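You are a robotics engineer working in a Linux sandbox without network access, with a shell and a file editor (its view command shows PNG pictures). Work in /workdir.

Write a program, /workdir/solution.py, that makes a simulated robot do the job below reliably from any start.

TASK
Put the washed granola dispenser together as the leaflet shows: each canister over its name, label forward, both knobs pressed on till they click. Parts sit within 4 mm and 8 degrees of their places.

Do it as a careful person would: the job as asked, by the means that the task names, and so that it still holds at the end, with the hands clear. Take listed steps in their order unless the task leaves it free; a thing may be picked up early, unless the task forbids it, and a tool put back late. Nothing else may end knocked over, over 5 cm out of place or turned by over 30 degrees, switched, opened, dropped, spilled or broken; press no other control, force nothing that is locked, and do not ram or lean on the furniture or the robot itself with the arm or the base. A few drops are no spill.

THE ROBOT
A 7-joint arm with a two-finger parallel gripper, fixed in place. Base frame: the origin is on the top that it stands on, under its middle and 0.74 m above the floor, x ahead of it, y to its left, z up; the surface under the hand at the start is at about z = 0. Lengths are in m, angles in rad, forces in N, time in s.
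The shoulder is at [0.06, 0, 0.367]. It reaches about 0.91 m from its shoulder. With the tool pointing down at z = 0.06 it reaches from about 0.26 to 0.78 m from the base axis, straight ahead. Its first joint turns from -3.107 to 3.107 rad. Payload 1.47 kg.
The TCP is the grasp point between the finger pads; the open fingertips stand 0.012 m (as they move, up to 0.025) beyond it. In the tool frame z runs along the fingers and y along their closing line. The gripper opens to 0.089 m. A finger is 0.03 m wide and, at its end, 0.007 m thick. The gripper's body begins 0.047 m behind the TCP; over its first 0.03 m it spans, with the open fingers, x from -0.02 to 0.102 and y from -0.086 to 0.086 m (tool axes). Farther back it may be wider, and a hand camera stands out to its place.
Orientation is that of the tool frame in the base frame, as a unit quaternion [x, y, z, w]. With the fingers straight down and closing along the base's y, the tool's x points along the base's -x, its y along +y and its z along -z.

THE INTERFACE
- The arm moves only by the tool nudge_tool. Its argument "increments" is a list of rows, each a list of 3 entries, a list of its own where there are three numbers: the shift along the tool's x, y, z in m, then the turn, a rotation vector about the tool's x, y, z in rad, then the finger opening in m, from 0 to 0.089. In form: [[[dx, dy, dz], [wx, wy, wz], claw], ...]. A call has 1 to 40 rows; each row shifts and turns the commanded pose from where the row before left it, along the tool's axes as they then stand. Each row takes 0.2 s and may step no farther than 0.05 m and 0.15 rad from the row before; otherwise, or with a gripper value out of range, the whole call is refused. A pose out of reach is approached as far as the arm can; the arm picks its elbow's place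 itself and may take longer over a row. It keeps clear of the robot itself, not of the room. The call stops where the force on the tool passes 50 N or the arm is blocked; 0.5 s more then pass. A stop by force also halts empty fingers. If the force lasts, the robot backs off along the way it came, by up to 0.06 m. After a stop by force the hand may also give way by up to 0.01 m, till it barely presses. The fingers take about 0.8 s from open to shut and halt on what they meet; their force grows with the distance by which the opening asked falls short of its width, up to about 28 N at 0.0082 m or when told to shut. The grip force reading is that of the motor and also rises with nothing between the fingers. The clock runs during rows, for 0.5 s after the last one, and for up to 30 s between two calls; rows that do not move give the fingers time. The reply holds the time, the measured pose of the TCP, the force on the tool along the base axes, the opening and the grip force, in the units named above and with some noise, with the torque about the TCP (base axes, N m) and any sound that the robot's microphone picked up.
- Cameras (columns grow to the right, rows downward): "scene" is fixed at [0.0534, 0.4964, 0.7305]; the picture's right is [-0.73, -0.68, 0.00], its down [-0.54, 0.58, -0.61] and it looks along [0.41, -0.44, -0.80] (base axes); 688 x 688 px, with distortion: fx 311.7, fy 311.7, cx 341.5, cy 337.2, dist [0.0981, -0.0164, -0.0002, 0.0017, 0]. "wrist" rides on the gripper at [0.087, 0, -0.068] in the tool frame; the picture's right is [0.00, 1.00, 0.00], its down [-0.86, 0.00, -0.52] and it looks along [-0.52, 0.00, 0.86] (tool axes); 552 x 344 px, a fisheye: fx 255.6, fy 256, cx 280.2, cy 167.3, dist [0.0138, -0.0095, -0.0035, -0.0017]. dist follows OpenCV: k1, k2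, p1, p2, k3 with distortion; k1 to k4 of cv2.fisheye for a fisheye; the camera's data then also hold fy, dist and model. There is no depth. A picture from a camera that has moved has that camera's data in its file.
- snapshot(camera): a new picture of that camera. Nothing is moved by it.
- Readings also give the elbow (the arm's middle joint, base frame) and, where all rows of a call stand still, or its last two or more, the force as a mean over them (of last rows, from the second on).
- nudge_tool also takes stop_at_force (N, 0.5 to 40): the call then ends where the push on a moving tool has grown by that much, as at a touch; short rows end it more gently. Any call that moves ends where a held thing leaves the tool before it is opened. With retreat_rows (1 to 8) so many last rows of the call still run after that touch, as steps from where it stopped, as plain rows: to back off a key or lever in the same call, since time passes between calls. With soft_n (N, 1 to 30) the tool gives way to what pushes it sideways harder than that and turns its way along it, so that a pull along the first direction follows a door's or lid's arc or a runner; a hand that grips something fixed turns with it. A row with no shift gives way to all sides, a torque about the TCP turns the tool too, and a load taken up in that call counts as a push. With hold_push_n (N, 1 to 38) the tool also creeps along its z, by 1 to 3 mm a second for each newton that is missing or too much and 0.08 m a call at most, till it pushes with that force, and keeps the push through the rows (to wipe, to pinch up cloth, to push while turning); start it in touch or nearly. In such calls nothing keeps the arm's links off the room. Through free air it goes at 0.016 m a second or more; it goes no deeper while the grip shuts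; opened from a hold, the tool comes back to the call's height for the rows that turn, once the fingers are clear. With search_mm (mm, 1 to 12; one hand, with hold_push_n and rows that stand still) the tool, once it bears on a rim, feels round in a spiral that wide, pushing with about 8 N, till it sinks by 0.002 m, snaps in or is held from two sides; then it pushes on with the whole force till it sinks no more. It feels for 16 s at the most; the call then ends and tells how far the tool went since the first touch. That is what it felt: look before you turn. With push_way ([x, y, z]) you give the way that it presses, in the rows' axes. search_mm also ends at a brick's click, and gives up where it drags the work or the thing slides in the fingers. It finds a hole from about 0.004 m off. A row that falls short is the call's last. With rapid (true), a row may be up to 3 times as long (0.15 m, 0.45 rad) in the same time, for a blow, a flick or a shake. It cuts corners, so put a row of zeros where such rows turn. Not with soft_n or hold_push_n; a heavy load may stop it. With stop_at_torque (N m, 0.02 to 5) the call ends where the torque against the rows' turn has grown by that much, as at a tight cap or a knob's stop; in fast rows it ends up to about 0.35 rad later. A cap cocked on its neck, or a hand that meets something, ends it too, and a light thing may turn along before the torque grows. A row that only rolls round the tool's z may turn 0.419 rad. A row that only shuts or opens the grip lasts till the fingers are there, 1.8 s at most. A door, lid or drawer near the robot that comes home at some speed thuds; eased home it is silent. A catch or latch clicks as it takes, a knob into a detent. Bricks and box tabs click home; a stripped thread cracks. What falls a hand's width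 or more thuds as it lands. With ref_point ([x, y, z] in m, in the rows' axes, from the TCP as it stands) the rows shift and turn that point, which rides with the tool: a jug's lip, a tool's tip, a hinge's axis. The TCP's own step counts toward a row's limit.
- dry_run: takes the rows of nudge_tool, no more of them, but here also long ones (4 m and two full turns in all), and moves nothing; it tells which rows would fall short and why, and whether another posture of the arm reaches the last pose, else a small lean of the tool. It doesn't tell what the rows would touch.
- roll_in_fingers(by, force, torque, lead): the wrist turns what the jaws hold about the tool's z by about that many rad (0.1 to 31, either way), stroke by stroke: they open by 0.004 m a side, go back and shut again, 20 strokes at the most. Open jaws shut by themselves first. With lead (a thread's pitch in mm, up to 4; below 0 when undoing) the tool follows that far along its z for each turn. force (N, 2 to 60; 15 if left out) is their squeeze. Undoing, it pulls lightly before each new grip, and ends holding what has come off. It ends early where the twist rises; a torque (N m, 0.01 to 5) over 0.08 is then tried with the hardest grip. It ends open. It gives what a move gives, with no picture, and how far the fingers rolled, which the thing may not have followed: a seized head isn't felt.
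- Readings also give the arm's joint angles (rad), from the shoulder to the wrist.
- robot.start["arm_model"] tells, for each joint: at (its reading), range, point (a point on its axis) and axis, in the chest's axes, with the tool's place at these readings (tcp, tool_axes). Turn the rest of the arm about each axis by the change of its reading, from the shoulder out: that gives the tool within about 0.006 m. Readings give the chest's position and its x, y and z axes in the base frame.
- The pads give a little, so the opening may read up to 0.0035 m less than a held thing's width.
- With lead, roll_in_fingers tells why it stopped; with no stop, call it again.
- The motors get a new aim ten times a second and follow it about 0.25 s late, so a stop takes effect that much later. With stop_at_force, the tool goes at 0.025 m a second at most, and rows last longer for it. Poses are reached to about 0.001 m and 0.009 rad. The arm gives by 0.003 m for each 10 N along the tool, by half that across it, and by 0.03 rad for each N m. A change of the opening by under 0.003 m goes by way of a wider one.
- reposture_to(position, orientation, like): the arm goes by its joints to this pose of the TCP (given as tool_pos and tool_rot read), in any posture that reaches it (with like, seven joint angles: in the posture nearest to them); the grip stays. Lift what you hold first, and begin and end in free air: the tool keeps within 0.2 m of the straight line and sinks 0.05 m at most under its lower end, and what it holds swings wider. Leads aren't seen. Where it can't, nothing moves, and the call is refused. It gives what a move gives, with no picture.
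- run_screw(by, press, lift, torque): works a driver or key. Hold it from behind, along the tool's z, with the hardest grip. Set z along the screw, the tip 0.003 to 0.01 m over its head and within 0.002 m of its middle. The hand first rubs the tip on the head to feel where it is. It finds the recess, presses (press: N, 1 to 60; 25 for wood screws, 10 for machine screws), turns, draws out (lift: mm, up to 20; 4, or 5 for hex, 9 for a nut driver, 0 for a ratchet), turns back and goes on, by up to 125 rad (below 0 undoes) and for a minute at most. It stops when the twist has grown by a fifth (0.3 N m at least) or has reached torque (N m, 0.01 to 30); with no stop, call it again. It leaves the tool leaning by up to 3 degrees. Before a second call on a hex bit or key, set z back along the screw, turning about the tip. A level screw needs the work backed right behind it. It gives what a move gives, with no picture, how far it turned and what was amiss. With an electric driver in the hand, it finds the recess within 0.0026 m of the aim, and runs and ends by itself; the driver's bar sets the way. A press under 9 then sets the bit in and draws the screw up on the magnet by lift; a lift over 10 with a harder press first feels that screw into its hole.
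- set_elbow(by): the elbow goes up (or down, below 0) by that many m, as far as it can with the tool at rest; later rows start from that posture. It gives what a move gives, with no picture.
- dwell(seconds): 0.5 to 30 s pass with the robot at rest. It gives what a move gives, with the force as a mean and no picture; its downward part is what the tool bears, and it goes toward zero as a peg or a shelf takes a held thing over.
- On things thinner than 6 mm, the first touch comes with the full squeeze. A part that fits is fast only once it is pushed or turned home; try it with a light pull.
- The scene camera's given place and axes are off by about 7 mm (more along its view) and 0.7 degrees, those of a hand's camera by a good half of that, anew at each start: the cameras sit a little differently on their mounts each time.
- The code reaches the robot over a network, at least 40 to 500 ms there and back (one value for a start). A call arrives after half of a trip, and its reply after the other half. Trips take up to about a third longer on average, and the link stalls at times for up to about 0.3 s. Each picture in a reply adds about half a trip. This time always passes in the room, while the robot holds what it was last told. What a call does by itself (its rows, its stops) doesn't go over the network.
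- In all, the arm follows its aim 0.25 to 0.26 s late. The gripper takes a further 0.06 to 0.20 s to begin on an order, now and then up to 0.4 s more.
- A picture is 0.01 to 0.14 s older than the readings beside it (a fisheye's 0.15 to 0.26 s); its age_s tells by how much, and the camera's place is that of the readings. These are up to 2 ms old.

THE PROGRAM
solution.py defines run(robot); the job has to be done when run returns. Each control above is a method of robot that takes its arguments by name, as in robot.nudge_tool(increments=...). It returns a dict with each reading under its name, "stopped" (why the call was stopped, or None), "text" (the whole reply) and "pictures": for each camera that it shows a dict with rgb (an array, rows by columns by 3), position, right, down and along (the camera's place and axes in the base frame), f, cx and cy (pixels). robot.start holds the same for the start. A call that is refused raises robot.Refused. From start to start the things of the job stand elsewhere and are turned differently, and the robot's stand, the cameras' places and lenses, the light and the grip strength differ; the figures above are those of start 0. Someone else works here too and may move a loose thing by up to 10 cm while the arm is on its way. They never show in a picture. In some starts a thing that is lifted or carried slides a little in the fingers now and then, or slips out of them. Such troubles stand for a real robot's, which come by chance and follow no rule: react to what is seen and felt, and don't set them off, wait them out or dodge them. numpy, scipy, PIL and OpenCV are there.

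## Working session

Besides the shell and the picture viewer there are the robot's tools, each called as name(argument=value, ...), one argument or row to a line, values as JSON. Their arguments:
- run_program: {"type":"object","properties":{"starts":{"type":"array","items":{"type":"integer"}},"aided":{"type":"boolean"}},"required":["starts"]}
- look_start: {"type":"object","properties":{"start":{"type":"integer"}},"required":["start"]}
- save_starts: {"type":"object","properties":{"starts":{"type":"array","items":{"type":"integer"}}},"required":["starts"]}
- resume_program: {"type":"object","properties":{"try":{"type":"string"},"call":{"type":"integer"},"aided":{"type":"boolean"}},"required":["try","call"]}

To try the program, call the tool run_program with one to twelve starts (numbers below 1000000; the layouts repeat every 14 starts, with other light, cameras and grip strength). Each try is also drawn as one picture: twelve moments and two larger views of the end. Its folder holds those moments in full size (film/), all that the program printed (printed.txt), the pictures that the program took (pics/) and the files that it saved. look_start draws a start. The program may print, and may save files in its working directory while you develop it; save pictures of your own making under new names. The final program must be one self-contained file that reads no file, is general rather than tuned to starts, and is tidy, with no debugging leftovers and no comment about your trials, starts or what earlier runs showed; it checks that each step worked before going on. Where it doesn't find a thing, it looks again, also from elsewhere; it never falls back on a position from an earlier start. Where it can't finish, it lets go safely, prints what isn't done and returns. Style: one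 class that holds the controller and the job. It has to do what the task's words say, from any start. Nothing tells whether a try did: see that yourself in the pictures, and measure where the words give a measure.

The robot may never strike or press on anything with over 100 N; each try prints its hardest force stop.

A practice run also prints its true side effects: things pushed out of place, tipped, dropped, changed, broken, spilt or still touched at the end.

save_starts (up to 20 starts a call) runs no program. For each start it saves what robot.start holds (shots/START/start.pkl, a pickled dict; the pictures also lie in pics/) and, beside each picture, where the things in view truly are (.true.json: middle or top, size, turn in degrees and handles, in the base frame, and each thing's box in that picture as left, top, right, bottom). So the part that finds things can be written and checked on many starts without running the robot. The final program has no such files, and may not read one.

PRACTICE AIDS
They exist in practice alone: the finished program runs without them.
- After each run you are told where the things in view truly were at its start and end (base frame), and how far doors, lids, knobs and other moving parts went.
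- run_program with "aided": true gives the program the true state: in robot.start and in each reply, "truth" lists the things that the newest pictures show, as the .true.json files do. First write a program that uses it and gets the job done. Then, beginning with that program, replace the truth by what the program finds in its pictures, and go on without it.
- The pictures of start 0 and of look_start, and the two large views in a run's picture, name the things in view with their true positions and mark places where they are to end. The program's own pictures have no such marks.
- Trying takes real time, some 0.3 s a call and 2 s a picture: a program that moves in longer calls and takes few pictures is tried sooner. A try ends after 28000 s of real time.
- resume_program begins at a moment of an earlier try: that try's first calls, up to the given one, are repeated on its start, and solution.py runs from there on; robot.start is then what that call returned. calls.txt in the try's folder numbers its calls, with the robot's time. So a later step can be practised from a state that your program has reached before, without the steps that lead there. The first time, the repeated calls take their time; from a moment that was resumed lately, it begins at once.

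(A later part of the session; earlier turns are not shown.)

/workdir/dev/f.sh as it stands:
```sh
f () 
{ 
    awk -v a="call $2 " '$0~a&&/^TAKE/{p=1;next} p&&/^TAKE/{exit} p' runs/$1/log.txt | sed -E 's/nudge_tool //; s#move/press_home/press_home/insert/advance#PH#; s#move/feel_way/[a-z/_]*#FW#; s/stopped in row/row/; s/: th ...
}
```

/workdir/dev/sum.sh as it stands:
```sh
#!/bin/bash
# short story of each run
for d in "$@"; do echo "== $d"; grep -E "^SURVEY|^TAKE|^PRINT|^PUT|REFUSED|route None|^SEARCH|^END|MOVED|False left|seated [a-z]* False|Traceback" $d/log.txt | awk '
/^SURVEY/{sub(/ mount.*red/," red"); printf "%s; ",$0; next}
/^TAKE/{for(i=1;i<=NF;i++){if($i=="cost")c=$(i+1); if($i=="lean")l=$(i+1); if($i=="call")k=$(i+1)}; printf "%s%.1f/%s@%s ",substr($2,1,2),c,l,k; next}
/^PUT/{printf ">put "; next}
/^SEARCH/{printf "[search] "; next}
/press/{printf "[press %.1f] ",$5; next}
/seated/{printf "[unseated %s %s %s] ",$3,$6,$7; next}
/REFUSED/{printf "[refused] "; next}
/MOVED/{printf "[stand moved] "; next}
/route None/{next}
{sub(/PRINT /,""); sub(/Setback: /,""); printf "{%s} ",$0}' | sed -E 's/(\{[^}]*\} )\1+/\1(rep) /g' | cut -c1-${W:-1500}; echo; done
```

```bash
cd /workdir; sed -n 421,803p src/c_job.py
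```

```text
                self.things = [self.stand]
                return views
        raise RuntimeError("the stand is nowhere to be seen")

    def find_furniture(self, views):
        """Finds the table, whose far edge meets the wall, and the leaflet on it."""
        yaws = (yaw_of(self.stand.pose) - 0.3, yaw_of(self.stand.pose) + 0.3)
        guess = find(views, "table", table_grid(self.stand.pose, 0.04, 0.2, 0.004), 0.006, self.things, yaws=yaws)[0]
        guesses = [new_thing("table", guess.pose @ pose(X * shift)) for shift in np.arange(-0.2, 0.21, 0.025)]
        for guess in guesses:
            refine(views, [guess], [on_table(guess.pose, 0.005, 0.005)], self.things, reaches=(4, 3, 2))
        self.table = max(guesses, key=likeness)
        cells = table_grid(self.table.pose, TABLE_HALF_X, TABLE_HALF_Y, 0.008)
        leaflets = find(views, "leaflet", cells, 0.008, [self.stand], yaws=yaws, tries=3)
        self.things = [self.stand] + [leaflet for leaflet in leaflets[:1] if likeness(leaflet) > 0.6]

    def sweep_table(self, again, seen):
        """Pictures that cover the table; with `again` from closer by and aslant, away from those `seen`."""
        places = ([(x, y) for x in (-0.45, -0.15, 0.15, 0.45) for y in (-0.2, 0.15)] if again
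                  else [(0, -0.19), (-0.3, -0.17), (-0.3, 0.07), (0, 0.09), (0.3, 0.07), (0.3, -0.17)])
        views = []
        for point in self.lost_at + [transform(self.table.pose, (x, y, 0)) for x, y in places]:
            radius = np.linalg.norm(point)
            point = point * np.clip(radius, 0.2 if again else 0.33, 0.8 if again else 0.75) / radius
            views += self.look_at(point, 0.36, (0.6, 0.3, 0.9), seen + views) if again else self.look_at(point, 0.45)
        return views

    def free_cells(self, cells, others):
        """Those of some points on the table where a part could lie."""
        room = np.minimum(self.table_margin(cells), distance_to_boxes(cells + Z * 0.03, np.eye(4), PEDESTAL))
        for other in others:
            room = np.minimum(room, distance_to_boxes(cells + Z * 0.015, other.pose, HULLS[other.kind]) - 0.01
                              if other.kind != "stand" else distance_to_boxes(cells + Z * 0.005, other.pose, HULLS["stand"]))
        return cells[(room > 0.002) & (np.linalg.norm(cells, axis=1) < 0.95)]

    def gather(self, views, fallen):
        """Adds the missing parts that the pictures show; with `fallen` they may lie in any way."""
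        def credit(thing):
            doubts = sum(np.linalg.norm(thing.pose[:3, 3] - place) < 0.015 for place in self.mirages)
            return likeness(thing) * 0.8 ** doubts

        cells = self.free_cells(table_grid(self.table.pose, TABLE_HALF_X, TABLE_HALF_Y, 0.006), self.things)
        if fallen:
            cells = np.vstack([cells, table_grid(self.stand.pose, 0.135, 0.063, 0.006) + Z * 0.0125])
        found = [thing for kind in self.missing()
                 for thing in find(views, kind, cells, 0.006, self.things, RESTS[kind] if fallen else None)]
        for thing in sorted(found, key=credit, reverse=True):
            if (credit(thing) > 0.6 and thing.kind in self.missing()
                    and all(room_between(thing, other) > -0.008 for other in self.things)):
                if thing.kind == "canister":
                    thing.redness = redness(views, transform(thing.pose, MODELS["canister"].colour[1] * MM), self.things)
                self.things.append(thing)

    def survey(self):
        """Finds the table, the stand with its names, and the parts."""
        views = self.find_stand()
        self.find_furniture(views)
        swept = self.sweep_table(False, [])
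        views += swept
        self.mount_error = calibrate(views, self.stand, [])
        self.find_furniture(views)
        self.unexplored_height = HULLS["canister"][..., 2].max()
        middle, close = transform(self.stand.pose, (0, 0, 0.11)), []
        for distance, slant in ((0.3, 0.75), (0.24, 0.5), (0.24, 0.5), (0.24, 0.5), (0.24, 0.5)):
            close += self.look_at(middle, distance, (slant, 0.3), close)
        self.mount_error = calibrate(views + close, self.stand, [])
        if likeness(self.stand) < 0.6:
            raise RuntimeError("the stand does not look as it should")
        self.red_side = max((-1, 1), key=lambda side: redness(
            views + close, transform(self.stand.pose, (upright(22, -36, 106, 123) + X * side * CUP_X / MM) * MM), self.things))
        self.gather(swept + close[:2], fallen=False)
        if self.missing():
            self.gather(swept + self.sweep_table(True, swept), fallen=False)
        self.unexplored_height = 0.0

    def search(self):
        """Looks over the table for parts that are missing, and checks that the others lie as they did."""
        views = []
        for again in (False, True):
            views += self.sweep_table(again, views)
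            self.follow_stand(views)
            for thing in self.loose():
                others = without(self.things, thing)
                refine(views, [thing], [on_table(thing.pose, 0.002, 0.03)], others)
                if thing.seen > 40 and likeness(thing) < 0.55:
                    self.things = others
            self.gather(views, fallen=True)
            if not self.missing():
                break
        self.lost_at = []

    def follow_stand(self, views):
        """Checks where the stand is; if it has been moved, all that is on it moves along."""
        others = without(self.things, self.stand, *self.fitted.values())
        stand = new_thing("stand", self.stand.pose)
        refine(views, [stand], [on_table(stand.pose, 0.001, 0.01)], [*others, *self.fitted.values()])
        if stand.seen > 300 and likeness(stand) < 0.6:
            yaws = (yaw_of(stand.pose) - 0.4, yaw_of(stand.pose) + 0.4)
            guesses = find(views, "stand", table_grid(stand.pose, 0.12, 0.12, 0.004), 0.004, others, yaws=yaws, tries=2)
            stand = max([stand] + [guess for guess in guesses if likeness(guess) > 0.7], key=likeness)
        change = stand.pose @ inverse(self.stand.pose)
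        if gap_between(stand.pose, self.stand.pose)[0] > 0.0015 and likeness(stand) > 0.6:
            for thing in (self.stand, *self.fitted.values()):
                thing.pose = change @ thing.pose

    def follow_part(self, thing):
        """Looks where a loose part lies now, and gives the change of its pose; None if it is not in sight."""
        view, others = self.look(), without(self.things, thing)
        here = new_thing(thing.kind, thing.pose)
        search_near([view], here, on_table(here.pose, 0.001, 0.001 / size_of(here.kind)), (3, 3, 0, 0, 0, 2), others)
        refine([view], [here], [on_table(here.pose, 0.002, 0.05)], others)
        rest = shifted(thing.pose, -transform(thing.pose, middle_of(thing.kind)) * (1, 1, 0))
        cells = self.free_cells(table_grid(thing.pose, 0.12, 0.12, 0.004), others)
        best = max([here, *find([view], thing.kind, cells, 0.004, others, [rest], tries=3)],
                   key=lambda guess: likeness(guess) + 0.12 * (guess is here))
        if likeness(best) < (0.55 if best is here else 0.7):
            self.mirages.append(thing.pose[:3, 3])
            self.forget(thing, thing.pose)
            return None
        before, thing.pose = thing.pose, nearest_twin(thing.kind, best.pose, thing.pose)
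        return thing.pose @ inverse(before)

    def has_slid(self, view, margin, adopt):
        """Measures how the held part sits in the fingers; a slide counts if it fits better by `margin`."""
        thing, others = self.held, without(self.things, self.held)
        steady, slid = (new_thing(thing.kind, view.tool @ thing.as_gripped) for _ in range(2))
        pivot = transform(steady.pose, middle_of(thing.kind))
        refine([view], [steady], [freedom(view.tool, [0.0003] * 3, (0.003, 0.005, 0.003), pivot)], others)
        turn = 0.0015 / max(size_of(thing.kind), 0.04)
        search_near([view], slid, freedom(view.tool, (0.0015, 0, 0.0015), (0, turn, 0), pivot),
                    (11, 0, 10, 0, int(0.2 / turn), 0), others)
        refine([view], [slid], [freedom(view.tool, (0.002, 0.0003, 0.002), (0.008, 0.03, 0.008), pivot)], others,
               reaches=(3, 3, 2.5, 2, 1.5))
        moved = likeness(slid) > likeness(steady) + margin
        if moved and adopt:
            thing.as_gripped = thing.in_hand = inverse(view.tool) @ slid.pose
        elif adopt and likeness(steady) > 0.6:
            thing.in_hand = inverse(view.tool) @ steady.pose
        return moved

    def is_seated(self, thing, side, views):
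        """Measures a part on the stand, and tells whether it sits in its place."""
        kind, others = thing.kind, without(self.things, thing)
        seat, spin = self.seat(kind, side), 1.0 if kind == "wheel" else 0.0
        pivot, best = transform(seat, middle_of(kind)), new_thing(kind, thing.pose)
        search_near(views, best, freedom(seat, [0.001] * 3, (0, 0.07, 0.02), pivot), (2, 2, 0, 0, int(7 * spin), 1), others)
        refine(views, [best], [freedom(seat, (0.001, 0.001, 0.0005), (0.005, 0.005 + 0.05 * spin, 0.02), pivot)], others)
        if likeness(best) < 0.85:
            astray = new_thing(kind, shifted(best.pose, seat[:3, 2] * 0.014))
            turn = 0.0025 / size_of(kind)
            search_near(views, astray, freedom(seat, [0.0025] * 3, [turn] * 3, pivot), (3, 3, 7, 4, 4, 1), others)
            refine(views, [astray], [freedom(seat, [0.002] * 3, [0.05] * 3, pivot)], others)
            if likeness(astray) > max(likeness(best) + 0.15, 0.7):
                best = astray
        thing.pose, thing.score = nearest_twin(kind, best.pose, seat), best.score
        if likeness(best) < 0.4:
            self.forget(thing, seat)
            return False
        distance, angle = misfit(kind, thing.pose, seat)
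        return distance < 0.004 and angle < 0.1

    # ---- handling

    def take(self, thing, plan):
        """Grips a part and lifts it. It is looked at from above and again between the fingers."""
        path, lift, width = plan.empty.path, plan.loaded.path, plan.site.width
        self.grip(width + SLACK)
        self.travel(self.route_to(plan.empty.joints), path[-1])
        try:
            for stops in ((3, 1, 0), ()):
                change = self.follow_part(thing)
                distance, angle = gap_between(path[0], change @ path[0]) if change is not None else (1, 1)
                if distance > (0.006 if stops else 0.003) or angle > 0.14:
                    raise RuntimeError(f"the {thing.kind} is not where it was")
                path, lift = change @ path, change @ lift
                if not all(self.feel_way(path[stop]) for stop in stops):
                    self.tried_grasps.append(path[0])
                    raise RuntimeError(f"the fingers met something on their way to the {thing.kind}")
                self.settle(path[0])
            self.grip(0)
            self.tried_grasps.append(path[0])
            if abs(self.reading["opening"] - width) > min(0.004, 0.6 * width):
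                self.grip(width + SLACK)
                raise RuntimeError(f"the fingers did not close on the {thing.kind}")
        except RuntimeError:
            self.leave_by(path)
            raise
        self.held, thing.site = thing, plan.site
        thing.in_hand = thing.as_gripped = plan.in_hand
        if not self.leave_by(lift):
            raise RuntimeError(f"the {thing.kind} could not be lifted")

    def leave_by(self, path):
        """Goes along the rest of a path. False if stopped."""
        nearest = np.linalg.norm(path[:, :3, 3] - self.tool[:3, 3], axis=1).argmin()
        return all(self.move(path[stop], 0.004 if stop == 1 else 0.012) for stop in (1, 3, 4) if stop >= nearest)

    def put_down(self):
        """Sets the held part down in the open, as upright as the hand can."""
        thing = self.held
        self.has_slid(self.look(), 0.08, adopt=True)
        spots, fingers = self.free_spots(thing), box_points(finger_boxes(thing.site.width), 0.05)
        for rest in sorted(RESTS[thing.kind], key=lambda rest: -rest[2, 2]):
            lowest = transform(rest @ inverse(thing.in_hand), fingers)[:, 2].min()
            plan = self.plan_put(thing, shifted(rest, Z * max(0.001 - lowest, 0)), thing.in_hand, thing.site, spots)
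            if lowest > -0.012 and np.isfinite(plan.cost):
                break
        else:
            raise RuntimeError(f"there is no place to set the {thing.kind} down")
        self.travel(self.route_to(plan.loaded.joints), plan.loaded.path[-1])
        for stop, step in ((3, 0.004), (1, 0.004), (0, 0.0015)):
            self.feel_way(plan.loaded.path[stop], step)
        self.held, thing.pose = None, shifted(plan.place, Z * min(lowest - 0.001, 0))
        thing.moves += 1
        self.grip(thing.site.width + SLACK)
        self.leave_by(plan.empty.path)
        self.follow_part(thing)

    def press_home(self, kind, goal, way):
        """Feels a part into its seat from just before it. A knob has to click."""
        self.clicked = False
        beyond = {"spout": 0.0, "knob": 0.006}.get(kind, 0.003)
        for force in (4, 6, 8, 10) if kind == "knob" else (3, 4):
            self.move(shifted(goal, -way * beyond), 0.0006 if kind == "knob" else 0.001, touch=force)
            left = (self.tool - goal)[:3, 3] @ way
            if self.clicked if kind == "knob" else left < 0.002:
                return True
            if kind == "knob" and left > 0.012 and force > 4:
                break
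        return False

    def insert(self, side):
        """Brings the held part to its seat, lets go of it there and draws back."""
        thing, kind, width = self.held, self.held.kind, self.held.site.width
        plan = self.plan_fit(kind, side, thing.in_hand, thing.site)
        self.travel(self.route_to(plan.joints) if np.isfinite(plan.cost) else None, plan.hover)
        for attempt, probe in enumerate(PROBES):
            view = self.look()
            self.has_slid(view, 0.08, adopt=True)
            self.follow_stand([view])
            fingers = transform(inverse(thing.in_hand), box_points(finger_boxes(width), 0.05))
            if kind != "spout" and any((fingers @ floor[:3]).min() + floor[3] < -0.003 for floor in thing.site.floors):
                raise RuntimeError(f"the {kind} has slid too deep into the fingers")
            seat = self.seat(kind, side)
            goal, way = seat @ pose(probe) @ plan.spin @ inverse(thing.in_hand), seat[:3, 2]
            goal = shifted(goal, way * self.release_height(kind, goal, width))
            hover, entry = shifted(goal, way * HOVER[kind]), shifted(goal, way * ENTRY[kind])
            if gap_between(self.tool, hover)[0] > 0.03:
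                raise RuntimeError("the stand is not where it was")
            self.move(hover, 0.005)
            if self.feel_way(entry):
                self.settle(entry)
                slid = attempt < 3 and self.has_slid(self.look(), 0.15, adopt=False)
                if not slid and self.press_home(kind, goal, way):
                    self.held, thing.pose = None, nearest_twin(kind, seat @ pose(probe) @ plan.spin, seat)
                    self.grip(width + RELEASE)
                    self.move(shifted(self.tool, way * HOVER[kind]), 0.008)
                    return
            self.move(shifted(self.tool, way * ((hover - self.tool)[:3, 3] @ way)), 0.006)
        raise RuntimeError(f"the {kind} would not go in")

    def inspect(self, thing, side):
        """Checks a part that has been let go on the stand, and measures the housing that carries it."""
        top = transform(thing.pose, middle_of(thing.kind)) + Z * middle_of(thing.kind)[2]
        views = [self.look()]
        views += self.look_at(top, 0.22, (0.3, 0, 0.6), views)
        self.follow_stand(views)
        if thing.kind in ("wheel", "knob"):
            self.confirm(self.fitted["housing", side], side, views)
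        self.confirm(thing, side, views)

    def confirm(self, thing, side, views):
        self.fitted.pop((thing.kind, side), None)
        if not self.is_seated(thing, side, views):
            raise RuntimeError(f"the {thing.kind} does not sit in its place")
        self.fitted[thing.kind, side] = thing

    # ---- the job

    def open_places(self):
        """The places still to be filled, in order; the side farther from the arm comes first."""
        far = 1 if self.stand.pose[:3, 0] @ self.stand.pose[:3, 3] > 0 else -1
        return [(kind, side) for kind in STEPS for side in (far, -far) if (kind, side) not in self.fitted]

    def parts_for(self, kind, side):
        """The loose parts that suit a place: a canister's label has the colour of its name on the stand."""
        parts = [thing for thing in self.loose() if thing.kind == kind]
        if kind != "canister":
            return [thing for thing in parts if self.on_stand(thing)] or parts
        both = sorted((thing for thing in self.things if thing.kind == kind), key=lambda thing: thing.redness)
        return [thing for thing in parts if len(both) == 2 and thing is both[side == self.red_side]]

    def bring_out(self, thing):
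        """Moves a part to where it is easier to take, or else a part that is in its way. False if there is no way to."""
        things, plan = self.things, self.plan_move(thing)
        near = [other for other in without(self.loose(), thing) if room_between(thing, other) < 0.2 and other.moves < 3]
        near.sort(key=lambda other: room_between(thing, other))
        if plan is None:
            self.things = without(things, *near)
            way = self.plan_move(thing)
            near = [other for other in near if way and self.blocks(other, thing, way)]
            self.things = things
            plan, thing = next(((plan, other) for other in near for plan in [self.plan_move(other)] if plan), (None, None))
        if plan:
            self.take(thing, plan)
            self.put_down()
        return plan is not None

    def blocks(self, other, thing, plan):
        """Whether a thing that was left out of a plan to take a part is in its way."""
        things, self.things = self.things, self.things + [other]
        again = self.rate_table_work(thing, plan.empty.path[:1], plan.in_hand, plan.site)[0]
        self.things = things
        return again.cost > max(plan.empty.cost, plan.loaded.cost) + 0.5

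    def lids_cut_off(self):
        """The lids that would be hard to reach once the canisters stand on the dispenser."""
        things = self.things
        self.things = ([thing for thing in things if thing.kind != "canister"]
                       + [new_thing("canister", self.seat("canister", side)) for side in (-1, 1)])
        lids = [thing for thing in self.loose() if thing.kind == "lid" and not thing.moves]
        plans = [self.plan_grasp(lid, lambda site: [], lambda grasp: fitting_cost("lid", grasp), lambda *_: 0) for lid in lids]
        self.things = things
        return [lid for lid, plan in zip(lids, plans) if plan is None or plan.cost > 2.5]

    def advance(self):
        """Does the next thing that brings the job forward."""
        if self.held:
            return self.put_down()
        kind, side = self.open_places()[0]
        if self.lost_at or kind in self.missing():
            self.grip(FULL_OPENING)
            self.search()
        parts = self.parts_for(kind, side)
        if not parts:
            raise RuntimeError(f"a {kind} is nowhere to be seen")
        if kind == "canister" and (kind, -side) not in self.fitted and any(map(self.bring_out, self.lids_cut_off())):
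            return None
        plans = [(self.plan_take_and_fit(thing, side), thing) for thing in parts]
        plan, thing = min(plans, key=lambda pair: pair[0].cost if pair[0] else np.inf)
        if (plan is None or plan.cost > 7 and not thing.moves) and self.bring_out(thing):
            return None
        if plan is None:
            raise RuntimeError(f"the {kind} is out of reach")
        self.take(thing, plan)
        self.insert(side)
        self.inspect(thing, side)
        return None

    def let_go(self):
        """Lowers a part that is still held onto whatever is under it."""
        if self.held:
            self.move(shifted(self.tool, -Z * self.tool[2, 3]), 0.004, touch=4)
            width, self.held = self.held.site.width, None
            self.grip(width + SLACK)
            self.move(shifted(self.tool, Z * 0.08), 0.008)

    def run(self):
        tries = {}
        try:
            self.survey()
            while self.open_places():
                place = self.open_places()[0]
                tries[place] = tries.get(place, 0) + 1
                if tries[place] > 14:
                    break
                try:
                    self.advance()
                except (RuntimeError, self.robot.Refused) as setback:
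                    print(f"Setback: {setback}.")
            if self.held:
                self.put_down()
            self.look_at(transform(self.stand.pose, (0, 0, 0.2)), 0.35, (0.5, 0.3, 0))
        except (RuntimeError, self.robot.Refused) as setback:
            print(f"Giving up: {setback}.")
            self.let_go()
        left = [f"{'left' if side < 0 else 'right'} {kind}" for kind in STEPS for side in (-1, 1)
                if (kind, side) not in self.fitted]
        print(f"Not done: {', '.join(left)}." if left else "The dispenser is put together.")


def run(robot):
    Assembler(robot).run()
```

```bash
cd /workdir; cat dev/h5.py; cat dev/st.py; cat dev/iv.py; cat dev/vt.py; cat dev/ed.py; nproc; free -g
```

```text
# ======================================================= dev harness
import pickle,sys,time,traceback,builtins
LOG=open('log.txt','a',buffering=1)
def log(*a): builtins.print(*[np.round(x,3) if isinstance(x,(np.ndarray,float,np.floating)) else x for x in a],file=LOG)
np.set_printoptions(suppress=True,linewidth=200)
KIND={'black spout':'spout','wheel housing':'housing','paddle wheel':'wheel','ribbed knob':'knob','granola canister':'canister','muesli canister':'canister','canister lid':'lid','dispenser stand':'stand','leaflet':'leaflet'}
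CENTRE=dict(spout=[0,0,.019],housing=[0,0,.025],wheel=[0,-.01,0],knob=[0,0,.0105],canister=[0,0,.0675],lid=[0,0,.0155],stand=[0,0,.08],leaflet=[0,.0965,.133])
def print(*a):
    log('PRINT',*a)
    if not a[0].startswith('Setback'): builtins.print(*a)
class Proxy:
    def __init__(s,r): s.r=r; s.start=r.start; s.Refused=r.Refused; s.n=0; s.truth=r.start.get('truth') or []; s.calls=open('calls2.txt','a',buffering=1)
    def __getattr__(s,name):
        def call(**k):
            s.n+=1
            try: r=getattr(s.r,name)(**k)
            except s.Refused as e: log('   REFUSED',s.n,name,str(e)[:200]); raise
            if name=='snapshot': s.truth=r.get('truth') or []
            else:
                ex=[l[:90] for l in r['text'].split('\n') if not re.match(r'(t|tool_pos|tool_rot|force|ft_torque|opening|grasp_force|joint angles|elbow|joints allow.*|stopped in.*|chest.*):',l)]
                fr=sys._getframe(1); who=[]
                while fr and len(who)<5:
                    if fr.f_code.co_name not in ('<genexpr>','<listcomp>','send','wrapper'): who.append(fr.f_code.co_name)
                    fr=fr.f_back
                line=[s.n,name,len(k.get('increments',[])),k.get('stop_at_force'),'/'.join(who),'t',r['t'],r['tool_pos'],'F',r['force'],'op',r['opening'],r['grasp_force'],r['stopped'],ex]
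                builtins.print(*line,r['joint angles'],file=s.calls)
                if r['stopped'] or 'heard' in r['text']: log('   STOP',*[str(x)[:110] for x in line])
            return r
        return call
class Dev(Assembler):
    n=0
    def __init__(s,robot): super().__init__(Proxy(robot)); s.seen_truth={}
    def dump(s):
        th=[dict(kind=t.kind,pose=t.pose,moves=t.moves,redness=getattr(t,'redness',0),fit=[k for k,v in s.fitted.items() if v is t],held=t is s.held,
                 **({'in_hand':t.in_hand,'as_gripped':t.as_gripped,'site':[i for i,x in enumerate(GRIP_SITES[t.kind]) if x is t.site][0]} if t is s.held else {})) for t in s.things]
        return dict(things=th,table=s.table and s.table.pose,mount_error=s.mount_error,red_side=s.red_side,opening=s.opening,unexplored=s.unexplored_height,reading={k:v for k,v in s.reading.items() if k not in('pictures','truth')})
    def look(s):
        s.heed(s.robot.dwell(seconds=0.5))
        pic=s.robot.snapshot(camera='wrist')['pictures']['wrist']
        fr=sys._getframe(1); who=[]
        while fr and len(who)<2:
            if fr.f_code.co_name not in ('<listcomp>','look_at','<lambda>') and (not who or who[-1]!=fr.f_code.co_name): who.append(fr.f_code.co_name)
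            fr=fr.f_back
        s.tag='p%03d_%s'%(s.n,who[0]); s.n+=1
        rec=dict(pic={k:v for k,v in pic.items() if k!='rgb'},png=cv2.imencode('.png',pic['rgb'])[1].tobytes(),tool=s.tool,opening=s.reading['opening'],truth=s.robot.truth,tag=who,state=s.dump(),joints=s.joints,call=s.robot.n)
        pickle.dump(rec,open(s.tag+'.pkl','wb'))
        for t in s.robot.truth: s.seen_truth[t['name'],tuple(np.round(t['centre'],2))]=t
        return make_view(pic,s.tool,s.reading['opening'],s.mount_error)
    def err(s,kind,P,frame=None,truth=None):
        c=transform(P,CENTRE[kind]); T=[t for t in truth or s.robot.truth if KIND.get(t['name'])==kind]
        if not T: return 'no truth'
        t=min(T,key=lambda t:np.linalg.norm(t['centre']-c)); d=1000*(c-t['centre'])
        if frame is not None: d=d@frame[:3,:3]
        m=360/SYMMETRY[kind]; dy=(np.degrees(yaw_of(P))-t['yaw']+m/2)%m-m/2
        return 'err %s yaw %.1f tilt %.0f/%s'%(np.round(d,1),dy,np.degrees(np.arccos(np.clip(P[2,2],-1,1))),t['tilt'])
    def report(s):
        for t in s.things: log('  ',t.kind,t.pose[:3,3],'like',likeness(t),t.seen,s.err(t.kind,t.pose,truth=list(s.seen_truth.values())),round(getattr(t,'redness',0),2))
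    def survey(s):
        t0=time.process_time(); super().survey()
        log('SURVEY t',s.reading['t'],'cpu',time.process_time()-t0,'pics',s.n,'mount',1000*s.mount_error[:3,3],1000*turn_of(s.mount_error),'red',s.red_side,'missing',s.missing())
        log('  table',transform(inverse(s.stand.pose),s.table.pose[:3,3]),np.degrees(yaw_of(inverse(s.stand.pose)@s.table.pose)),likeness(s.table)); s.report()
    def search(s):
        t0=time.process_time(); s.seen_truth={}; log('SEARCH',s.missing(),s.lost_at); super().search(); log('  searched cpu',time.process_time()-t0,'missing',s.missing()); s.report()
    def follow_part(s,t):
        r=super().follow_part(t); log('  ',s.tag,'follow',t.kind,r is not None and 1000*np.linalg.norm(transform(r,t.pose[:3,3])-t.pose[:3,3]),s.err(t.kind,t.pose),'like',*s.last); return r
    def follow_stand(s,v):
        b=s.stand.pose; super().follow_stand(v)
        if b is not s.stand.pose: log('  ',s.tag,'STAND MOVED',1000*(s.stand.pose-b)[:3,3],s.err('stand',s.stand.pose))
    def has_slid(s,view,margin,adopt):
        r=super().has_slid(view,margin,adopt); t=s.held
        log('  ',s.tag,'slid',r,adopt,s.err(t.kind,view.tool@t.in_hand,view.tool),'like',*s.last); return r
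    def is_seated(s,t,side,views):
        r=super().is_seated(t,side,views); d,a=misfit(t.kind,t.pose,s.seat(t.kind,side))
        log('  ',s.tag,'seated',t.kind,r,'misfit',1000*d,np.degrees(a),s.err(t.kind,t.pose,s.stand.pose),'like',likeness(t),len(views)); return r
    def take(s,t,plan):
        log('TAKE',t.kind,t.pose[:3,3],'cost',plan.cost,'lean',int(np.degrees(np.arccos(min(1,-plan.empty.path[0][2,2])))),'t',s.reading['t'],'call',s.robot.n,'cpu',int(time.process_time())); super().take(t,plan); log('   gripped',s.reading['opening'])
    def put_down(s): log('PUT',s.held.kind); super().put_down()
    def press_home(s,kind,goal,way):
        r=super().press_home(kind,goal,way); log('   press',kind,r,'left',1000*(s.tool-goal)[:3,3]@way,'clicked',s.clicked); return r
    def route_to(s,g):
        t0=time.process_time(); r=super().route_to(g)
        if time.process_time()-t0>3 or r is None: log('   route',r and len(r),time.process_time()-t0)
        return r
    def advance(s):
        pickle.dump(s.dump(),open('s%04d.pkl'%s.robot.n,'wb')); s.last=()
        return super().advance()
_refine=refine; RECENT=[]
def refine(views,things,*a,**k):
    r=_refine(views,things,*a,**k); RECENT.append(things[0]); return r
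Dev.last=property(lambda s:[[(round(float(likeness(t)),2),t.seen) for t in RECENT[:4]],RECENT.clear() or ''],lambda s,v:RECENT.clear())
_look=Dev.look
Dev.look=lambda s:(RECENT.clear(),_look(s))[1]
def run(robot):
    d=Dev(robot)
    try: d.run()
    except Exception: log(traceback.format_exc()); builtins.print(traceback.format_exc()[-400:])
    log('END t',d.reading['t'],'cpu',time.process_time(),'pics',d.n,'calls',d.robot.n)
from vt import *
from kin import Fake
def restore(f,cls=Assembler,start=0):
    S=pickle.load(open(f,'rb')); S=S.get('state',S)
    import re; n=int(re.search(r'start(\d+)',f).group(1))
    R=Fake(pickle.load(open(f'/workdir/shots/{n%14}/start.pkl','rb'))); A=cls(R); A.reading=S['reading']; R.q=A.joints; R.T=A.tool; R.op=A.opening=S['opening']
    A.mount_error=S['mount_error']; A.red_side=S['red_side']; A.unexplored_height=S['unexplored']; A.table=new_thing('table',S['table']) if S['table'] is not None else None
    for t in S['things']:
        n=new_thing(t['kind'],t['pose']); n.moves=t['moves']; n.redness=t['redness']; A.things.append(n)
        for k in t['fit']: A.fitted[k]=n
        if t['held']: A.held=n; n.in_hand=t['in_hand']; n.as_gripped=t['as_gripped']; n.site=GRIP_SITES[n.kind][t['site']]; R.w=n.site.width
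        if n.kind=='stand': A.stand=n
    return A
def at(d,n,cls=Assembler):
    f=glob.glob(f'/workdir/runs/{d}/p{n:03d}_*.pkl')[0]; A=restore(f,cls); return A,rview(f,A.mount_error)
from st import *
# usage: iv.py size cols run:n,n,n ...
ims=[]; size=float(sys.argv[1])
for a in sys.argv[3:]:
    d,ns=a.split(':')
    for n in map(int,ns.split(',')):
        A,v=at(d,n); T=[new_thing(A.held.kind,v.tool@A.held.as_gripped)] if A.held else []
        if not T and 'follow' in v.name: T=[min(A.loose(),key=lambda t:np.linalg.norm((t.pose-v.tool)[:3,3]))]
        c=T[0].pose[:3,3] if T else transform(v.camera,(0,0,0.22))
        im=draw(v,T,centre=c,size=size,out=330) if size else draw(v,T); cv2.putText(im,d[-2:]+' '+v.name.split('/')[-1][1:12],(3,14),0,0.5,(255,255,0),1); ims.append(im)
mont(ims,'../v/a.png',int(sys.argv[2]),1)
import os; os.environ["OMP_NUM_THREADS"]=os.environ["OPENBLAS_NUM_THREADS"]="1"
import sys,glob,time,os
sys.path.insert(0,'/workdir/dev')
import lib
from lib import *
from pv import loadrec
from show import mont
np.set_printoptions(precision=2,suppress=True,linewidth=170)
def rview(f,err=np.eye(4)):
    r=loadrec(f); v=make_view(r['pic'],r['tool'],r['opening'],err); v.rec=r; v.name=f; return v
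def draw(v,things,others=(),centre=None,size=None,out=550,gam=0.6):
    im=(255*(v.rgb/255)**gam).astype(np.uint8)
    if centre is None: s=out/552; uv=np.array([275.5,171.5]); shape=(out,int(out*344/552))
    else: uv=project(v,np.array([centre]))[0][0]; s=out/(size/np.linalg.norm(centre-v.camera[:3,3])*255); shape=(out,out)
    M=np.array([[-s,0,shape[0]/2+s*uv[0]],[0,-s,shape[1]/2+s*uv[1]]]); im=cv2.warpAffine(im,M,shape,flags=cv2.INTER_CUBIC)
    for t in things:
        i=visible_edges(v,t.kind,t.pose,[o for o in (*things,*others) if o is not t])
        for u in project(v,transform(t.pose,lib.MODELS[t.kind].points[i]))[0]@M[:,:2].T+M[:,2]: cv2.circle(im,tuple(np.round(u*4).astype(int)),5 if centre is not None else 2,(255,0,255),-1,cv2.LINE_AA,2)
    return im
def truth_things(views):
    T={}
    for v in views:
        for t in v.rec['truth']: T[(t['name'],tuple(np.round(t['centre'],2)))]=t
    out=[]
    for t in T.values():
        n=thing_from_truth(t)
        if not any(o.kind==n.kind and np.linalg.norm(o.pose[:3,3]-n.pose[:3,3])<0.01 for o in out): out.append(n)
    return out
def flat(t,s=0.003,a=0.05): return freedom(np.eye(3),(s,s,0),(0,0,a),t.pose[:3,3])
CAMF=freedom(np.eye(3),[0.004]*3,[0.008]*3,np.zeros(3))
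def survey_views(d,err=np.eye(4)): return [rview(f,err) for f in sorted(glob.glob(d+'/p00[0-7]_[os][vu]*.pkl'))]
def sub(p,*pairs):
    p='/workdir/src/'+{'a':'a_geometry.py','b':'b_vision.py','c':'c_job.py','h':'../dev/h5.py','k':'../dev/kin.py'}[p]
    s=open(p).read()
    for a,b in zip(pairs[::2],pairs[1::2]):
        assert s.count(a)==1,(s.count(a),a)
        s=s.replace(a,b)
    open(p,'w').write(s)
def cut(p,first,after,new):
    """replace from the text `first` up to (not including) the text `after`"""
    p='/workdir/src/'+{'a':'a_geometry.py','b':'b_vision.py','c':'c_job.py','h':'../dev/h5.py','k':'../dev/kin.py'}[p]
    s=open(p).read(); assert s.count(first)==1,(s.count(first),first); i=s.index(first); j=s.index(after,i+len(first))
    open(p,'w').write(s[:i]+new+s[j:])
2
               total        used        free      shared  buff/cache   available
Mem:               3           0           3           0           0           3
Swap:              0           0           0
```

```bash
cd /workdir; W=2500 bash dev/sum.sh runs/014_* runs/015_*
```

```text
== runs/014_start14
SURVEY t 79.8 cpu 50.938 pics 15 red -1 missing []; sp0.6/0@49 sp0.8/7@88 ho0.0/0@127 ho2.4/0@167 wh0.8/0@202 wh1.5/7@243 kn1.4/56@284 kn3.0/31@325 [refused] ca0.9/15@368 ca0.7/0@405 li0.8/16@445 li1.6/40@486 {The dispenser is put together.} {END t 819.0 cpu 130.842 pics 88 calls 531} 

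== runs/014_start16
SURVEY t 79.9 cpu 49.187 pics 15 red -1 missing []; sp0.6/0@47 sp0.7/7@86 ho0.4/0@125 ho0.9/15@165 wh0.8/0@206 wh1.3/7@247 {the wheel slipped out of the fingers.} [search] wh2.4/40@322 {there is no clear way.} wh2.4/40@323 {there is no clear way.} wh2.4/40@324 {there is no clear way.} wh2.4/40@325 {there is no clear way.} wh2.4/40@326 {there is no clear way.} wh2.4/40@327 kn1.3/47@372 kn3.3/31@416 ca0.7/7@470 ca0.7/0@509 li1.0/15@553 li2.3/47@594 {The dispenser is put together.} {END t 1105.5 cpu 222.954 pics 110 calls 640} 

== runs/015_start15
SURVEY t 85.6 cpu 58.569 pics 15 red -1 missing []; sp0.6/0@48 sp0.7/0@91 ho0.5/7@136 ho0.9/15@178 wh0.8/0@220 wh1.1/0@263 [press 3.8] [press 7.6] [press 5.4] [press 4.3] kn1.2/56@356 kn2.7/16@399 ca1.6/0@442 >put li4.7/40@476 >put ca0.7/0@513 ca0.9/7@554 li1.1/32@592 li1.5/15@633 {The dispenser is put together.} {END t 1062.9 cpu 132.727 pics 102 calls 676} 

== runs/015_start19
SURVEY t 90.0 cpu 51.938 pics 15 red -1 missing []; sp0.7/7@49 ho3.5/15@85 >put sp8.2/40@128 >put sp0.9/7@165 ho0.4/0@209 ho0.5/7@250 wh0.8/0@292 wh3.0/34@335 kn1.8/56@379 [refused] kn3.7/32@422 ca0.7/0@465 ca0.8/0@506 li0.2/7@542 li0.6/15@582 {The dispenser is put together.} {END t 1005.3 cpu 114.321 pics 96 calls 629} 

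== runs/015_start20
SURVEY t 87.6 cpu 52.613 pics 15 red -1 missing []; sp0.6/0@50 sp0.8/7@91 {the spout slipped out of the fingers.} [search] sp1.5/59@141 ho0.5/7@185 ho2.8/15@223 wh0.8/0@266 [press 22.5] [press 20.6] [press 10.9] wh1.1/7@363 kn1.9/56@406 [press -4.7] [press -5.0] [press -5.2] [press -5.2] [press -5.0] {the knob slipped out of the fingers.} [search] ca5.2/0@545 >put ca6.0/0@578 >put ca5.9/0@611 >put kn1.4/48@647 [press -5.5] [press -5.6] [press -5.5] [press -5.7] [press -5.3] [press -5.4] [press -5.4] [press -5.3] [press -5.7] [press -5.6] [press -5.2] [press -6.8] [press -5.6] [press -5.4] [press -5.4] [press -5.5] {the knob would not go in.} >put kn1.3/56@914 {the knob slipped out of the fingers.} [search] kn1.3/48@958 [press -4.8] [press -5.8] [press -5.6] [press -6.2] [press -6.3] [press -6.2] [press -5.9] [press -6.4] {the knob slipped out of the fingers.} [search] kn3.8/27@1131 >put kn1.1/1@1163 [press -3.6] [press -6.1] [press -4.4] [press -5.0] [press -6.3] [press -4.8] [press -4.2] [press -5.2] [press -5.9] [press -4.7] [press -5.6] [press -5.5] [press -5.8] [press -5.9] [press -4.0] [press -4.4] {the knob would not go in.} >put kn1.0/17@1427 [press -3.7] [press -4.1] [press -3.9] [press -4.0] [press -4.2] [press -4.1] [press -3.9] [press -4.5] [press -5.9] [press -6.1] [press -6.5] [press -5.8] [press -6.7] [press -4.1] [press -4.1] [press -3.9] {the knob would not go in.} >put kn1.0/17@1681 [press -4.6] [press -4.5] [press -4.4] [press -6.6] [press -4.6] [press -5.5] [press -4.5] [press -4.7] [press -4.4] [press -5.1] [press -5.2] [press -5.5] [press -4.7] [press -4.7] {the knob slipped out of the fingers.} {Not done: left knob, right knob, left canister, right canister, left lid, right lid.} {END t 3190.9 cpu 243.294 pics 221 calls 1914} 

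== runs/015_start21
SURVEY t 91.0 cpu 51.736 pics 15 red -1 missing []; sp0.7/0@49 sp2.8/24@90 ho0.4/0@146 ho0.4/0@212 wh0.8/0@254 wh1.5/19@296 [press 3.7] kn1.3/55@352 kn3.3/32@395 li3.2/32@439 >put [refused] ca1.2/15@480 ca0.7/0@521 li0.1/0@562 li0.7/15@604 {The dispenser is put together.} {END t 1046.2 cpu 107.178 pics 101 calls 650} 

== runs/015_start22
SURVEY t 85.6 cpu 56.821 pics 15 red -1 missing []; sp0.7/0@47 sp1.1/15@89 ho0.4/0@133 ho3.4/40@176 wh0.8/0@218 wh2.8/17@262 kn1.2/56@311 kn3.1/15@354 ca1.3/24@397 ca0.7/0@439 li1.2/24@480 li1.9/40@523 {The dispenser is put together.} {END t 919.0 cpu 105.409 pics 88 calls 569} 

== runs/015_start23
SURVEY t 88.9 cpu 59.165 pics 15 red -1 missing []; sp0.6/0@50 sp0.7/7@94 ho0.4/0@132 ho0.9/15@174 wh0.8/0@215 wh2.2/34@259 kn1.3/56@303 [refused] kn1.7/55@349 [refused] li2.7/32@396 {the lid is not where it was.} li3.7/48@410 >put ca0.7/0@449 ca0.7/0@490 li0.1/0@532 {the lid is out of reach.} (rep) {Not done: left lid.} {END t 953.5 cpu 143.351 pics 88 calls 577} 

== runs/015_start25
SURVEY t 106.4 cpu 56.028 pics 15 red -1 missing []; sp0.7/7@52 sp0.7/7@97 ho1.2/0@140 [press 6.4] ho4.4/40@215 wh0.8/0@253 {the wheel slipped out of the fingers.} [search] wh0.8/0@297 [press 18.4] [press 4.4] wh2.6/34@381 kn1.7/55@425 [refused] [press -4.9] [press -4.7] [press -4.8] [press -4.9] [press -4.9] [press -5.0] [press -3.1] [press -3.0] [press -3.1] [press -3.9] [press -5.7] [press -5.4] [press -3.5] [press -4.0] [press -3.1] [press -3.0] {the knob would not go in.} >put {the knob slipped out of the fingers.} [search] kn1.0/16@709 [press -4.0] [press -3.9] [press -5.5] [press -4.4] [press -5.8] [press -4.3] [press -4.3] [press -4.4] [press -4.6] [press -6.1] [press -6.8] [press -6.0] [press -4.2] {the knob slipped out of the fingers.}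 [search] kn2.9/24@990 [press -5.7] [press -5.7] [press -6.0] [press -8.1] [press -1.8] [press -6.4] [press -4.3] [press -1.8] [press -7.1] [press -5.9] [press -6.1] [press -5.5] [press -2.1] [press -3.9] [press -2.3] [press -3.2] {the knob would not go in.} >put [search] kn1.3/56@1309 [press -4.3] [press -4.5] [press -4.8] [press -4.6] [press -5.7] [press -5.7] [press -3.9] [press -4.2] [press -4.2] [press -5.3] [press -6.5] [press -5.4] [press -6.3] [press -4.5] [stand moved] [press -4.4] [press -2.9] {the knob would not go in.} >put [search] kn1.2/56@1598 [press -3.7] [press -3.5] [press -3.8] [press -4.3] [press -3.9] [press -3.8] [press -3.6] [press -4.1] [press -4.2] [press -4.2] [press -4.5] [press -4.3] [press -4.0] [press -4.0] [press -4.0] [press -3.8] {the knob would not go in.} >put [refused] kn1.4/48@1870 [press -1.5] [press -1.9] [press -2.0] [press -1.7] [press -3.4] {the knob slipped out of the fingers.} [search] kn2.6/23@2004 {the knob is not where it was.} [search] kn1.9/60@2076 >put [refused] [search] kn1.4/20@2170 {the knob is not where it was.} [search] kn1.5/15@2242 [press -5.8] [press -6.1] [press -6.1] {the knob has slid too deep into the fingers.} >put {Not done: left knob, right knob, left canister, right canister, left lid, right lid.} {END t 4517.7 cpu 256.995 pics 305 calls 2329} 

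== runs/015_start26
SURVEY t 93.2 cpu 55.133 pics 15 red -1 missing []; sp0.7/7@53 sp1.0/7@94 ho1.8/40@137 ho6.3/24@178 wh0.8/0@223 wh2.2/19@277 {the wheel slipped out of the fingers.} [search] {the wheel is out of reach.} (rep) {Not done: left wheel, left knob, right knob, left canister, right canister, left lid, right lid.} {END t 509.2 cpu 98.118 pics 57 calls 328} 

014: new controller (dev/mk.sh builds with harness dev/h5.py; 'mk.sh final' without) did starts 14,16 fully. kin.py: all 14 layouts OK. dev/ed.py sub/cut edit helpers; dev/st.py restore/at.
```

```bash
cd /workdir; source dev/f.sh; f 015_start25 297 30; echo; f 015_start20 266 30; echo; f 015_start15 263 40; f 015_start26 223 20
```

```text
   p053_follow_part follow wheel 0.838 err [-0.4 -1.1 -0.6] yaw -179.8 tilt 0/90 like [(0.92, 202), (0.92, 202), (0.88, 200), (0.32, 198)] 
   p054_follow_part follow wheel 0.424 err [-0.5 -0.7 -0.6] yaw -179.7 tilt 0/90 like [(0.8, 194), (0.8, 194), (0.79, 192), (0.18, 114)] 
   gripped 0.008
   p055_insert slid True True err [12.9 -0.5  9. ] yaw -176.0 tilt 2/87 like [(0.39, 182), (0.65, 191)] 
   p056_insert slid True False err [13.3 -0.1  8.3] yaw -173.0 tilt 1/85 like [(0.51, 191), (0.69, 193)] 
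   p057_insert slid True True err [16.5  0.2 25.3] yaw -172.9 tilt 1/85 like [(0.46, 191), (0.77, 196)] 
   p058_insert slid False False err [16.5 -0.7 25.7] yaw -174.8 tilt 0/86 like [(0.51, 161), (0.62, 148)] 
   STOP 342 40 3 PH t 606.3 [0.4735, 0.1073, 0.2104] F [-0.4, 0.2, 1.0] op 0.0076 27.5 row 33
   STOP 343 23 4 PH t 607.9 [0.4735, 0.1073, 0.2097] F [0.4, -0.5, 0.0] op 0.0076 28.2 row 4
   press wheel False left 18.369 clicked False
   p059_insert slid True True err [21.9 -0.5 37.8] yaw -175.7 tilt 3/86 like [(0.44, 156), (0.64, 195)] 
   p060_insert slid True False err [21.8  0.2 37.6] yaw -171.8 tilt 0/84 like [(0.38, 162), (0.73, 194)] 
   p061_insert slid True True err [21.7 -0.1 36.4] yaw -172.3 tilt 0/84 like [(0.57, 162), (0.7, 195)] 
   STOP 362 14 3 PH t 642.4 [0.4744, 0.1063, 0.2099] F [-0.5, 0.6, 1.2] op 0.0076 27.9 row 8
   STOP 363 9 4 PH t 643.9 [0.4748, 0.1061, 0.2094] F [0.7, 0.8, -1.8] op 0.0076 28.0 row 4
   press wheel False left 4.43 clicked False
   p062_insert slid True True err [23.5  1.  39.5] yaw -174.2 tilt 1/84 like [(0.49, 162), (0.67, 195)] 
   STOP 374 13 3 PH t 668.9 [0.4735, 0.1049, 0.2104] F [0.0, 1.1, 0.7] op 0.0076 28.2 row 11
   press wheel True left 1.645 clicked False
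   p064_inspect seated housing True misfit 1.3 0.27 err [ 0.1 -1.7  0.2] yaw 0.0 tilt 0/0 like 1.075 2
   p064_inspect seated wheel True misfit 3.219 0.396 err [ -0.5 -12.6   2.8] yaw -155.0 tilt 27/14 like 0.633 2

   p048_follow_part follow wheel 0.324 err [ 0.5  1.6 -0.6] yaw 0.3 tilt 0/90 like [(0.92, 201), (0.92, 201), (0.85, 199), (0.4, 217)] 
   p049_follow_part follow wheel 0.268 err [ 0.5  1.3 -0.6] yaw -0.2 tilt 0/90 like [(0.84, 197), (0.83, 197), (0.8, 194), (0.21, 50)] 
   gripped 0.008
   p050_insert slid True True err [ 19.4 -11.4 -14.1] yaw -25.6 tilt 2/48 like [(0.31, 197), (0.63, 196)] 
   STOP 294 6 4 FW t 455.0 [0.4689, 0.2716, 0.238] F [2.6, 1.8, 2.2] op 0.0108 23.7 row 6
   STOP 295 13 4 FW t 457.0 [0.4688, 0.2725, 0.2378] F [2.9, 1.9, 1.8] op 0.0108 24.0 row 7
   p051_insert slid True True err [22.4 -7.5 -9.6] yaw -54.6 tilt 3/56 like [(0.52, 161), (0.67, 196)] 
   STOP 300 7 4 FW t 462.1 [0.4724, 0.2684, 0.251] F [0.8, 0.2, 0.5] op 0.0085 24.0 row 4
   STOP 301 19 4 FW t 463.7 [0.472, 0.2685, 0.251] F [1.2, -0.4, 0.5] op 0.0085 23.8 row 5
   p052_insert slid True True err [20.4 -1.   4.7] yaw -48.7 tilt 1/62 like [(0.36, 196), (0.75, 197)] 
   p053_insert slid True False err [20.6 -1.4  5.1] yaw -50.2 tilt 0/62 like [(0.56, 164), (0.71, 195)] 
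   p054_insert slid True True err [22.5 -1.2 19.8] yaw -49.8 tilt 1/62 like [(0.58, 158), (0.72, 195)] 
   STOP 321 40 3 PH t 488.8 [0.4733, 0.2693, 0.2359] F [-0.8, 0.2, -0.3] op 0.0078 24.3 row 25
   STOP 322 31 4 PH t 491.3 [0.4734, 0.2698, 0.231] F [0.3, -0.4, 0.9] op 0.0075 23.5 row 9
   press wheel False left 22.458 clicked False
   p055_insert slid False True err [21.3 -0.1 22.1] yaw -53.7 tilt 0/65 like [(0.7, 197), (0.65, 166)] 
   STOP 332 40 3 PH t 508.3 [0.4703, 0.2692, 0.2301] F [-0.2, -0.4, 0.9] op 0.0075 23.7 row 31
   STOP 333 25 4 PH t 509.9 [0.4704, 0.269, 0.2291] F [0.1, -0.6, 0.1] op 0.0075 24.0 row 5
   press wheel False left 20.642 clicked False
   p056_insert slid True True err [23.1 -1.3 30.1] yaw -54.3 tilt 2/66 like [(0.6, 162), (0.7, 195)] 
   STOP 343 40 3 PH t 528.9 [0.472, 0.2669, 0.233] F [0.5, 1.8, 0.9] op 0.0075 23.8 row 38
   STOP 344 18 4 PH t 531.1 [0.4721, 0.2681, 0.2297] F [-0.2, -0.3, 0.2] op 0.0075 23.9 row 8
   press wheel False left 10.936 clicked False
   p057_insert slid True True err [26.2 -0.9 39.3] yaw -58.1 tilt 1/66 like [(0.45, 195), (0.77, 195)] 
   STOP 355 14 3 PH t 552.4 [0.4741, 0.266, 0.2324] F [-0.4, -0.4, 0.6] op 0.0075 23.6 row 7
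   STOP 356 10 4 PH t 554.9 [0.4749, 0.2649, 0.2267] F [-0.1, 0.0, 0.1] op 0.008 23.9 row 10
   press wheel True left 0.569 clicked False
   p059_inspect seated housing True misfit 0.963 0.109 err [ 0.7 -0.6 -0. ] yaw 0.0 tilt 0/0 like 1.144 2
   p059_inspect seated wheel True misfit 3.63 1.714 err [ 3.  -2.9  2.8] yaw -91.8 tilt 21/10 like 0.642 2

   p045_follow_part follow wheel 0.579 err [ 0.6 -0.1 -0.6] yaw -0.1 tilt 0/90 like [(0.99, 200), (0.99, 200), (0.92, 198), (0.47, 199)] 
   p046_follow_part follow wheel 0.141 err [ 0.4 -0.2 -0.6] yaw -0.0 tilt 0/90 like [(0.87, 198), (0.87, 198), (0.87, 190), (0.18, 52)] 
   gripped 0.008
   p047_insert slid False True err [ 0.7  0.  -0.1] yaw -0.4 tilt 0/90 like [(0.95, 184), (0.96, 185)] 
   p048_insert slid False False err [-0.4  0.1  0.4] yaw -0.0 tilt 0/90 like [(0.92, 184), (0.93, 184)] 
   STOP 299 14 3 PH t 464.0 [0.1778, -0.3572, 0.1736] F [-1.6, -2.1, 0.2] op 0.0076 28.1 row 5
   STOP 300 12 4 PH t 466.0 [0.1777, -0.3568, 0.1687] F [-1.4, -2.0, -1.4] op 0.0076 27.9 row 7
   press wheel False left 3.789 clicked False
   p049_insert slid False True err [ 0.5 -0.2  0.1] yaw -0.5 tilt 0/90 like [(0.94, 184), (0.94, 186)] 
   p050_insert slid False False err [ 0.4 -0.1  0.7] yaw 0.5 tilt 0/90 like [(0.92, 184), (0.94, 185)] 
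   STOP 312 40 3 PH t 486.7 [0.1779, -0.3562, 0.1752] F [0.8, 0.0, -0.2] op 0.0076 28.1 row 40
   STOP 313 14 4 PH t 488.4 [0.1775, -0.3566, 0.1726] F [-1.9, 0.3, -0.8] op 0.0076 27.7 row 5
   press wheel False left 7.575 clicked False
   p051_insert slid False True err [ 0.6  0.1 -0.4] yaw -0.5 tilt 0/90 like [(0.94, 184), (0.95, 184)] 
   p052_insert slid False False err [-0.  -0.4  0.3] yaw -0.4 tilt 0/90 like [(0.89, 184), (0.93, 184)] 
   STOP 325 13 3 PH t 509.4 [0.1786, -0.3578, 0.1737] F [0.0, -1.5, -1.2] op 0.0076 27.7 row 4
   STOP 326 12 4 PH t 511.2 [0.1783, -0.3577, 0.1701] F [0.1, 0.0, -0.7] op 0.0076 28.2 row 6
   press wheel False left 5.363 clicked False
   p053_insert slid False True err [ 0.3 -0.4 -0.2] yaw -0.4 tilt 0/90 like [(0.93, 184), (0.95, 184)] 
   STOP 337 14 3 PH t 532.3 [0.177, -0.3563, 0.1697] F [-1.0, -0.4, -1.4] op 0.0076 27.7 row 7
   STOP 338 8 4 PH t 533.8 [0.1781, -0.3573, 0.1692] F [0.0, -0.3, -0.1] op 0.0076 27.5 row 4
   press wheel False left 4.299 clicked False
   p054_insert slid True True err [ 0.  -0.1 -0.2] yaw 0.3 tilt 1/91 like [(0.81, 184), (0.95, 184)] 
   STOP 349 14 3 PH t 556.0 [0.1771, -0.3557, 0.1654] F [0.0, -0.5, 0.4] op 0.0076 28.3 row 13
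   press wheel True left 0.297 clicked False
   p056_inspect seated housing True misfit 0.575 0.091 err [ 0.4 -0.5  0.1] yaw -0.1 tilt 0/0 like 1.151 2
   p056_inspect seated wheel True misfit 0.802 0.067 err [-0.4 -0.4  0.3] yaw -0.1 tilt 3/90 like 0.99 2
   p039_follow_part follow wheel 0.036 err [ 0.6 -0.1 -0.6] yaw 0.1 tilt 0/90 like [(0.86, 200), (0.87, 200), (0.82, 198), (0.42, 199)] 
   p040_follow_part follow wheel 0.009 err [ 0.5 -0.1 -0.6] yaw -0.3 tilt 0/90 like [(0.78, 197), (0.78, 197), (0.76, 191), (0.18, 52)] 
   gripped 0.008
   p041_insert slid True True err [10.7 -0.2  4.2] yaw 0.2 tilt 1/90 like [(0.56, 185), (0.68, 158)] 
   p042_insert slid True False err [10.3 -0.3  4.9] yaw -0.2 tilt 0/91 like [(0.42, 158), (0.82, 184)] 
   p043_insert slid True True err [0.1 0.5 0.4] yaw 0.0 tilt 1/91 like [(0.38, 189), (0.82, 185)] 
   p044_insert slid False False err [ 0.7 -0.1  0.7] yaw 0.0 tilt 0/90 like [(0.8, 185), (0.81, 185)] 
   STOP 270 14 3 PH t 422.9 [0.473, 0.1219, 0.1647] F [-0.5, -1.3, 0.8] op 0.0076 28.0 row 13
   press wheel True left -0.211 clicked False
   p046_inspect seated housing True misfit 0.713 0.448 err [ 0.4 -0.7 -0.2] yaw -0.2 tilt 0/0 like 0.983 2
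   p046_inspect seated wheel True misfit 1.201 0.318 err [ 0.5 -0.3  0.2] yaw 0.1 tilt 14/90 like 0.938 2
```

```bash
cd /workdir/dev; python iv.py 0.16 4 015_start25:54,55,57,59 015_start20:49,50,52,54 015_start26:40,41,42,43
```

```text
(no output)
```

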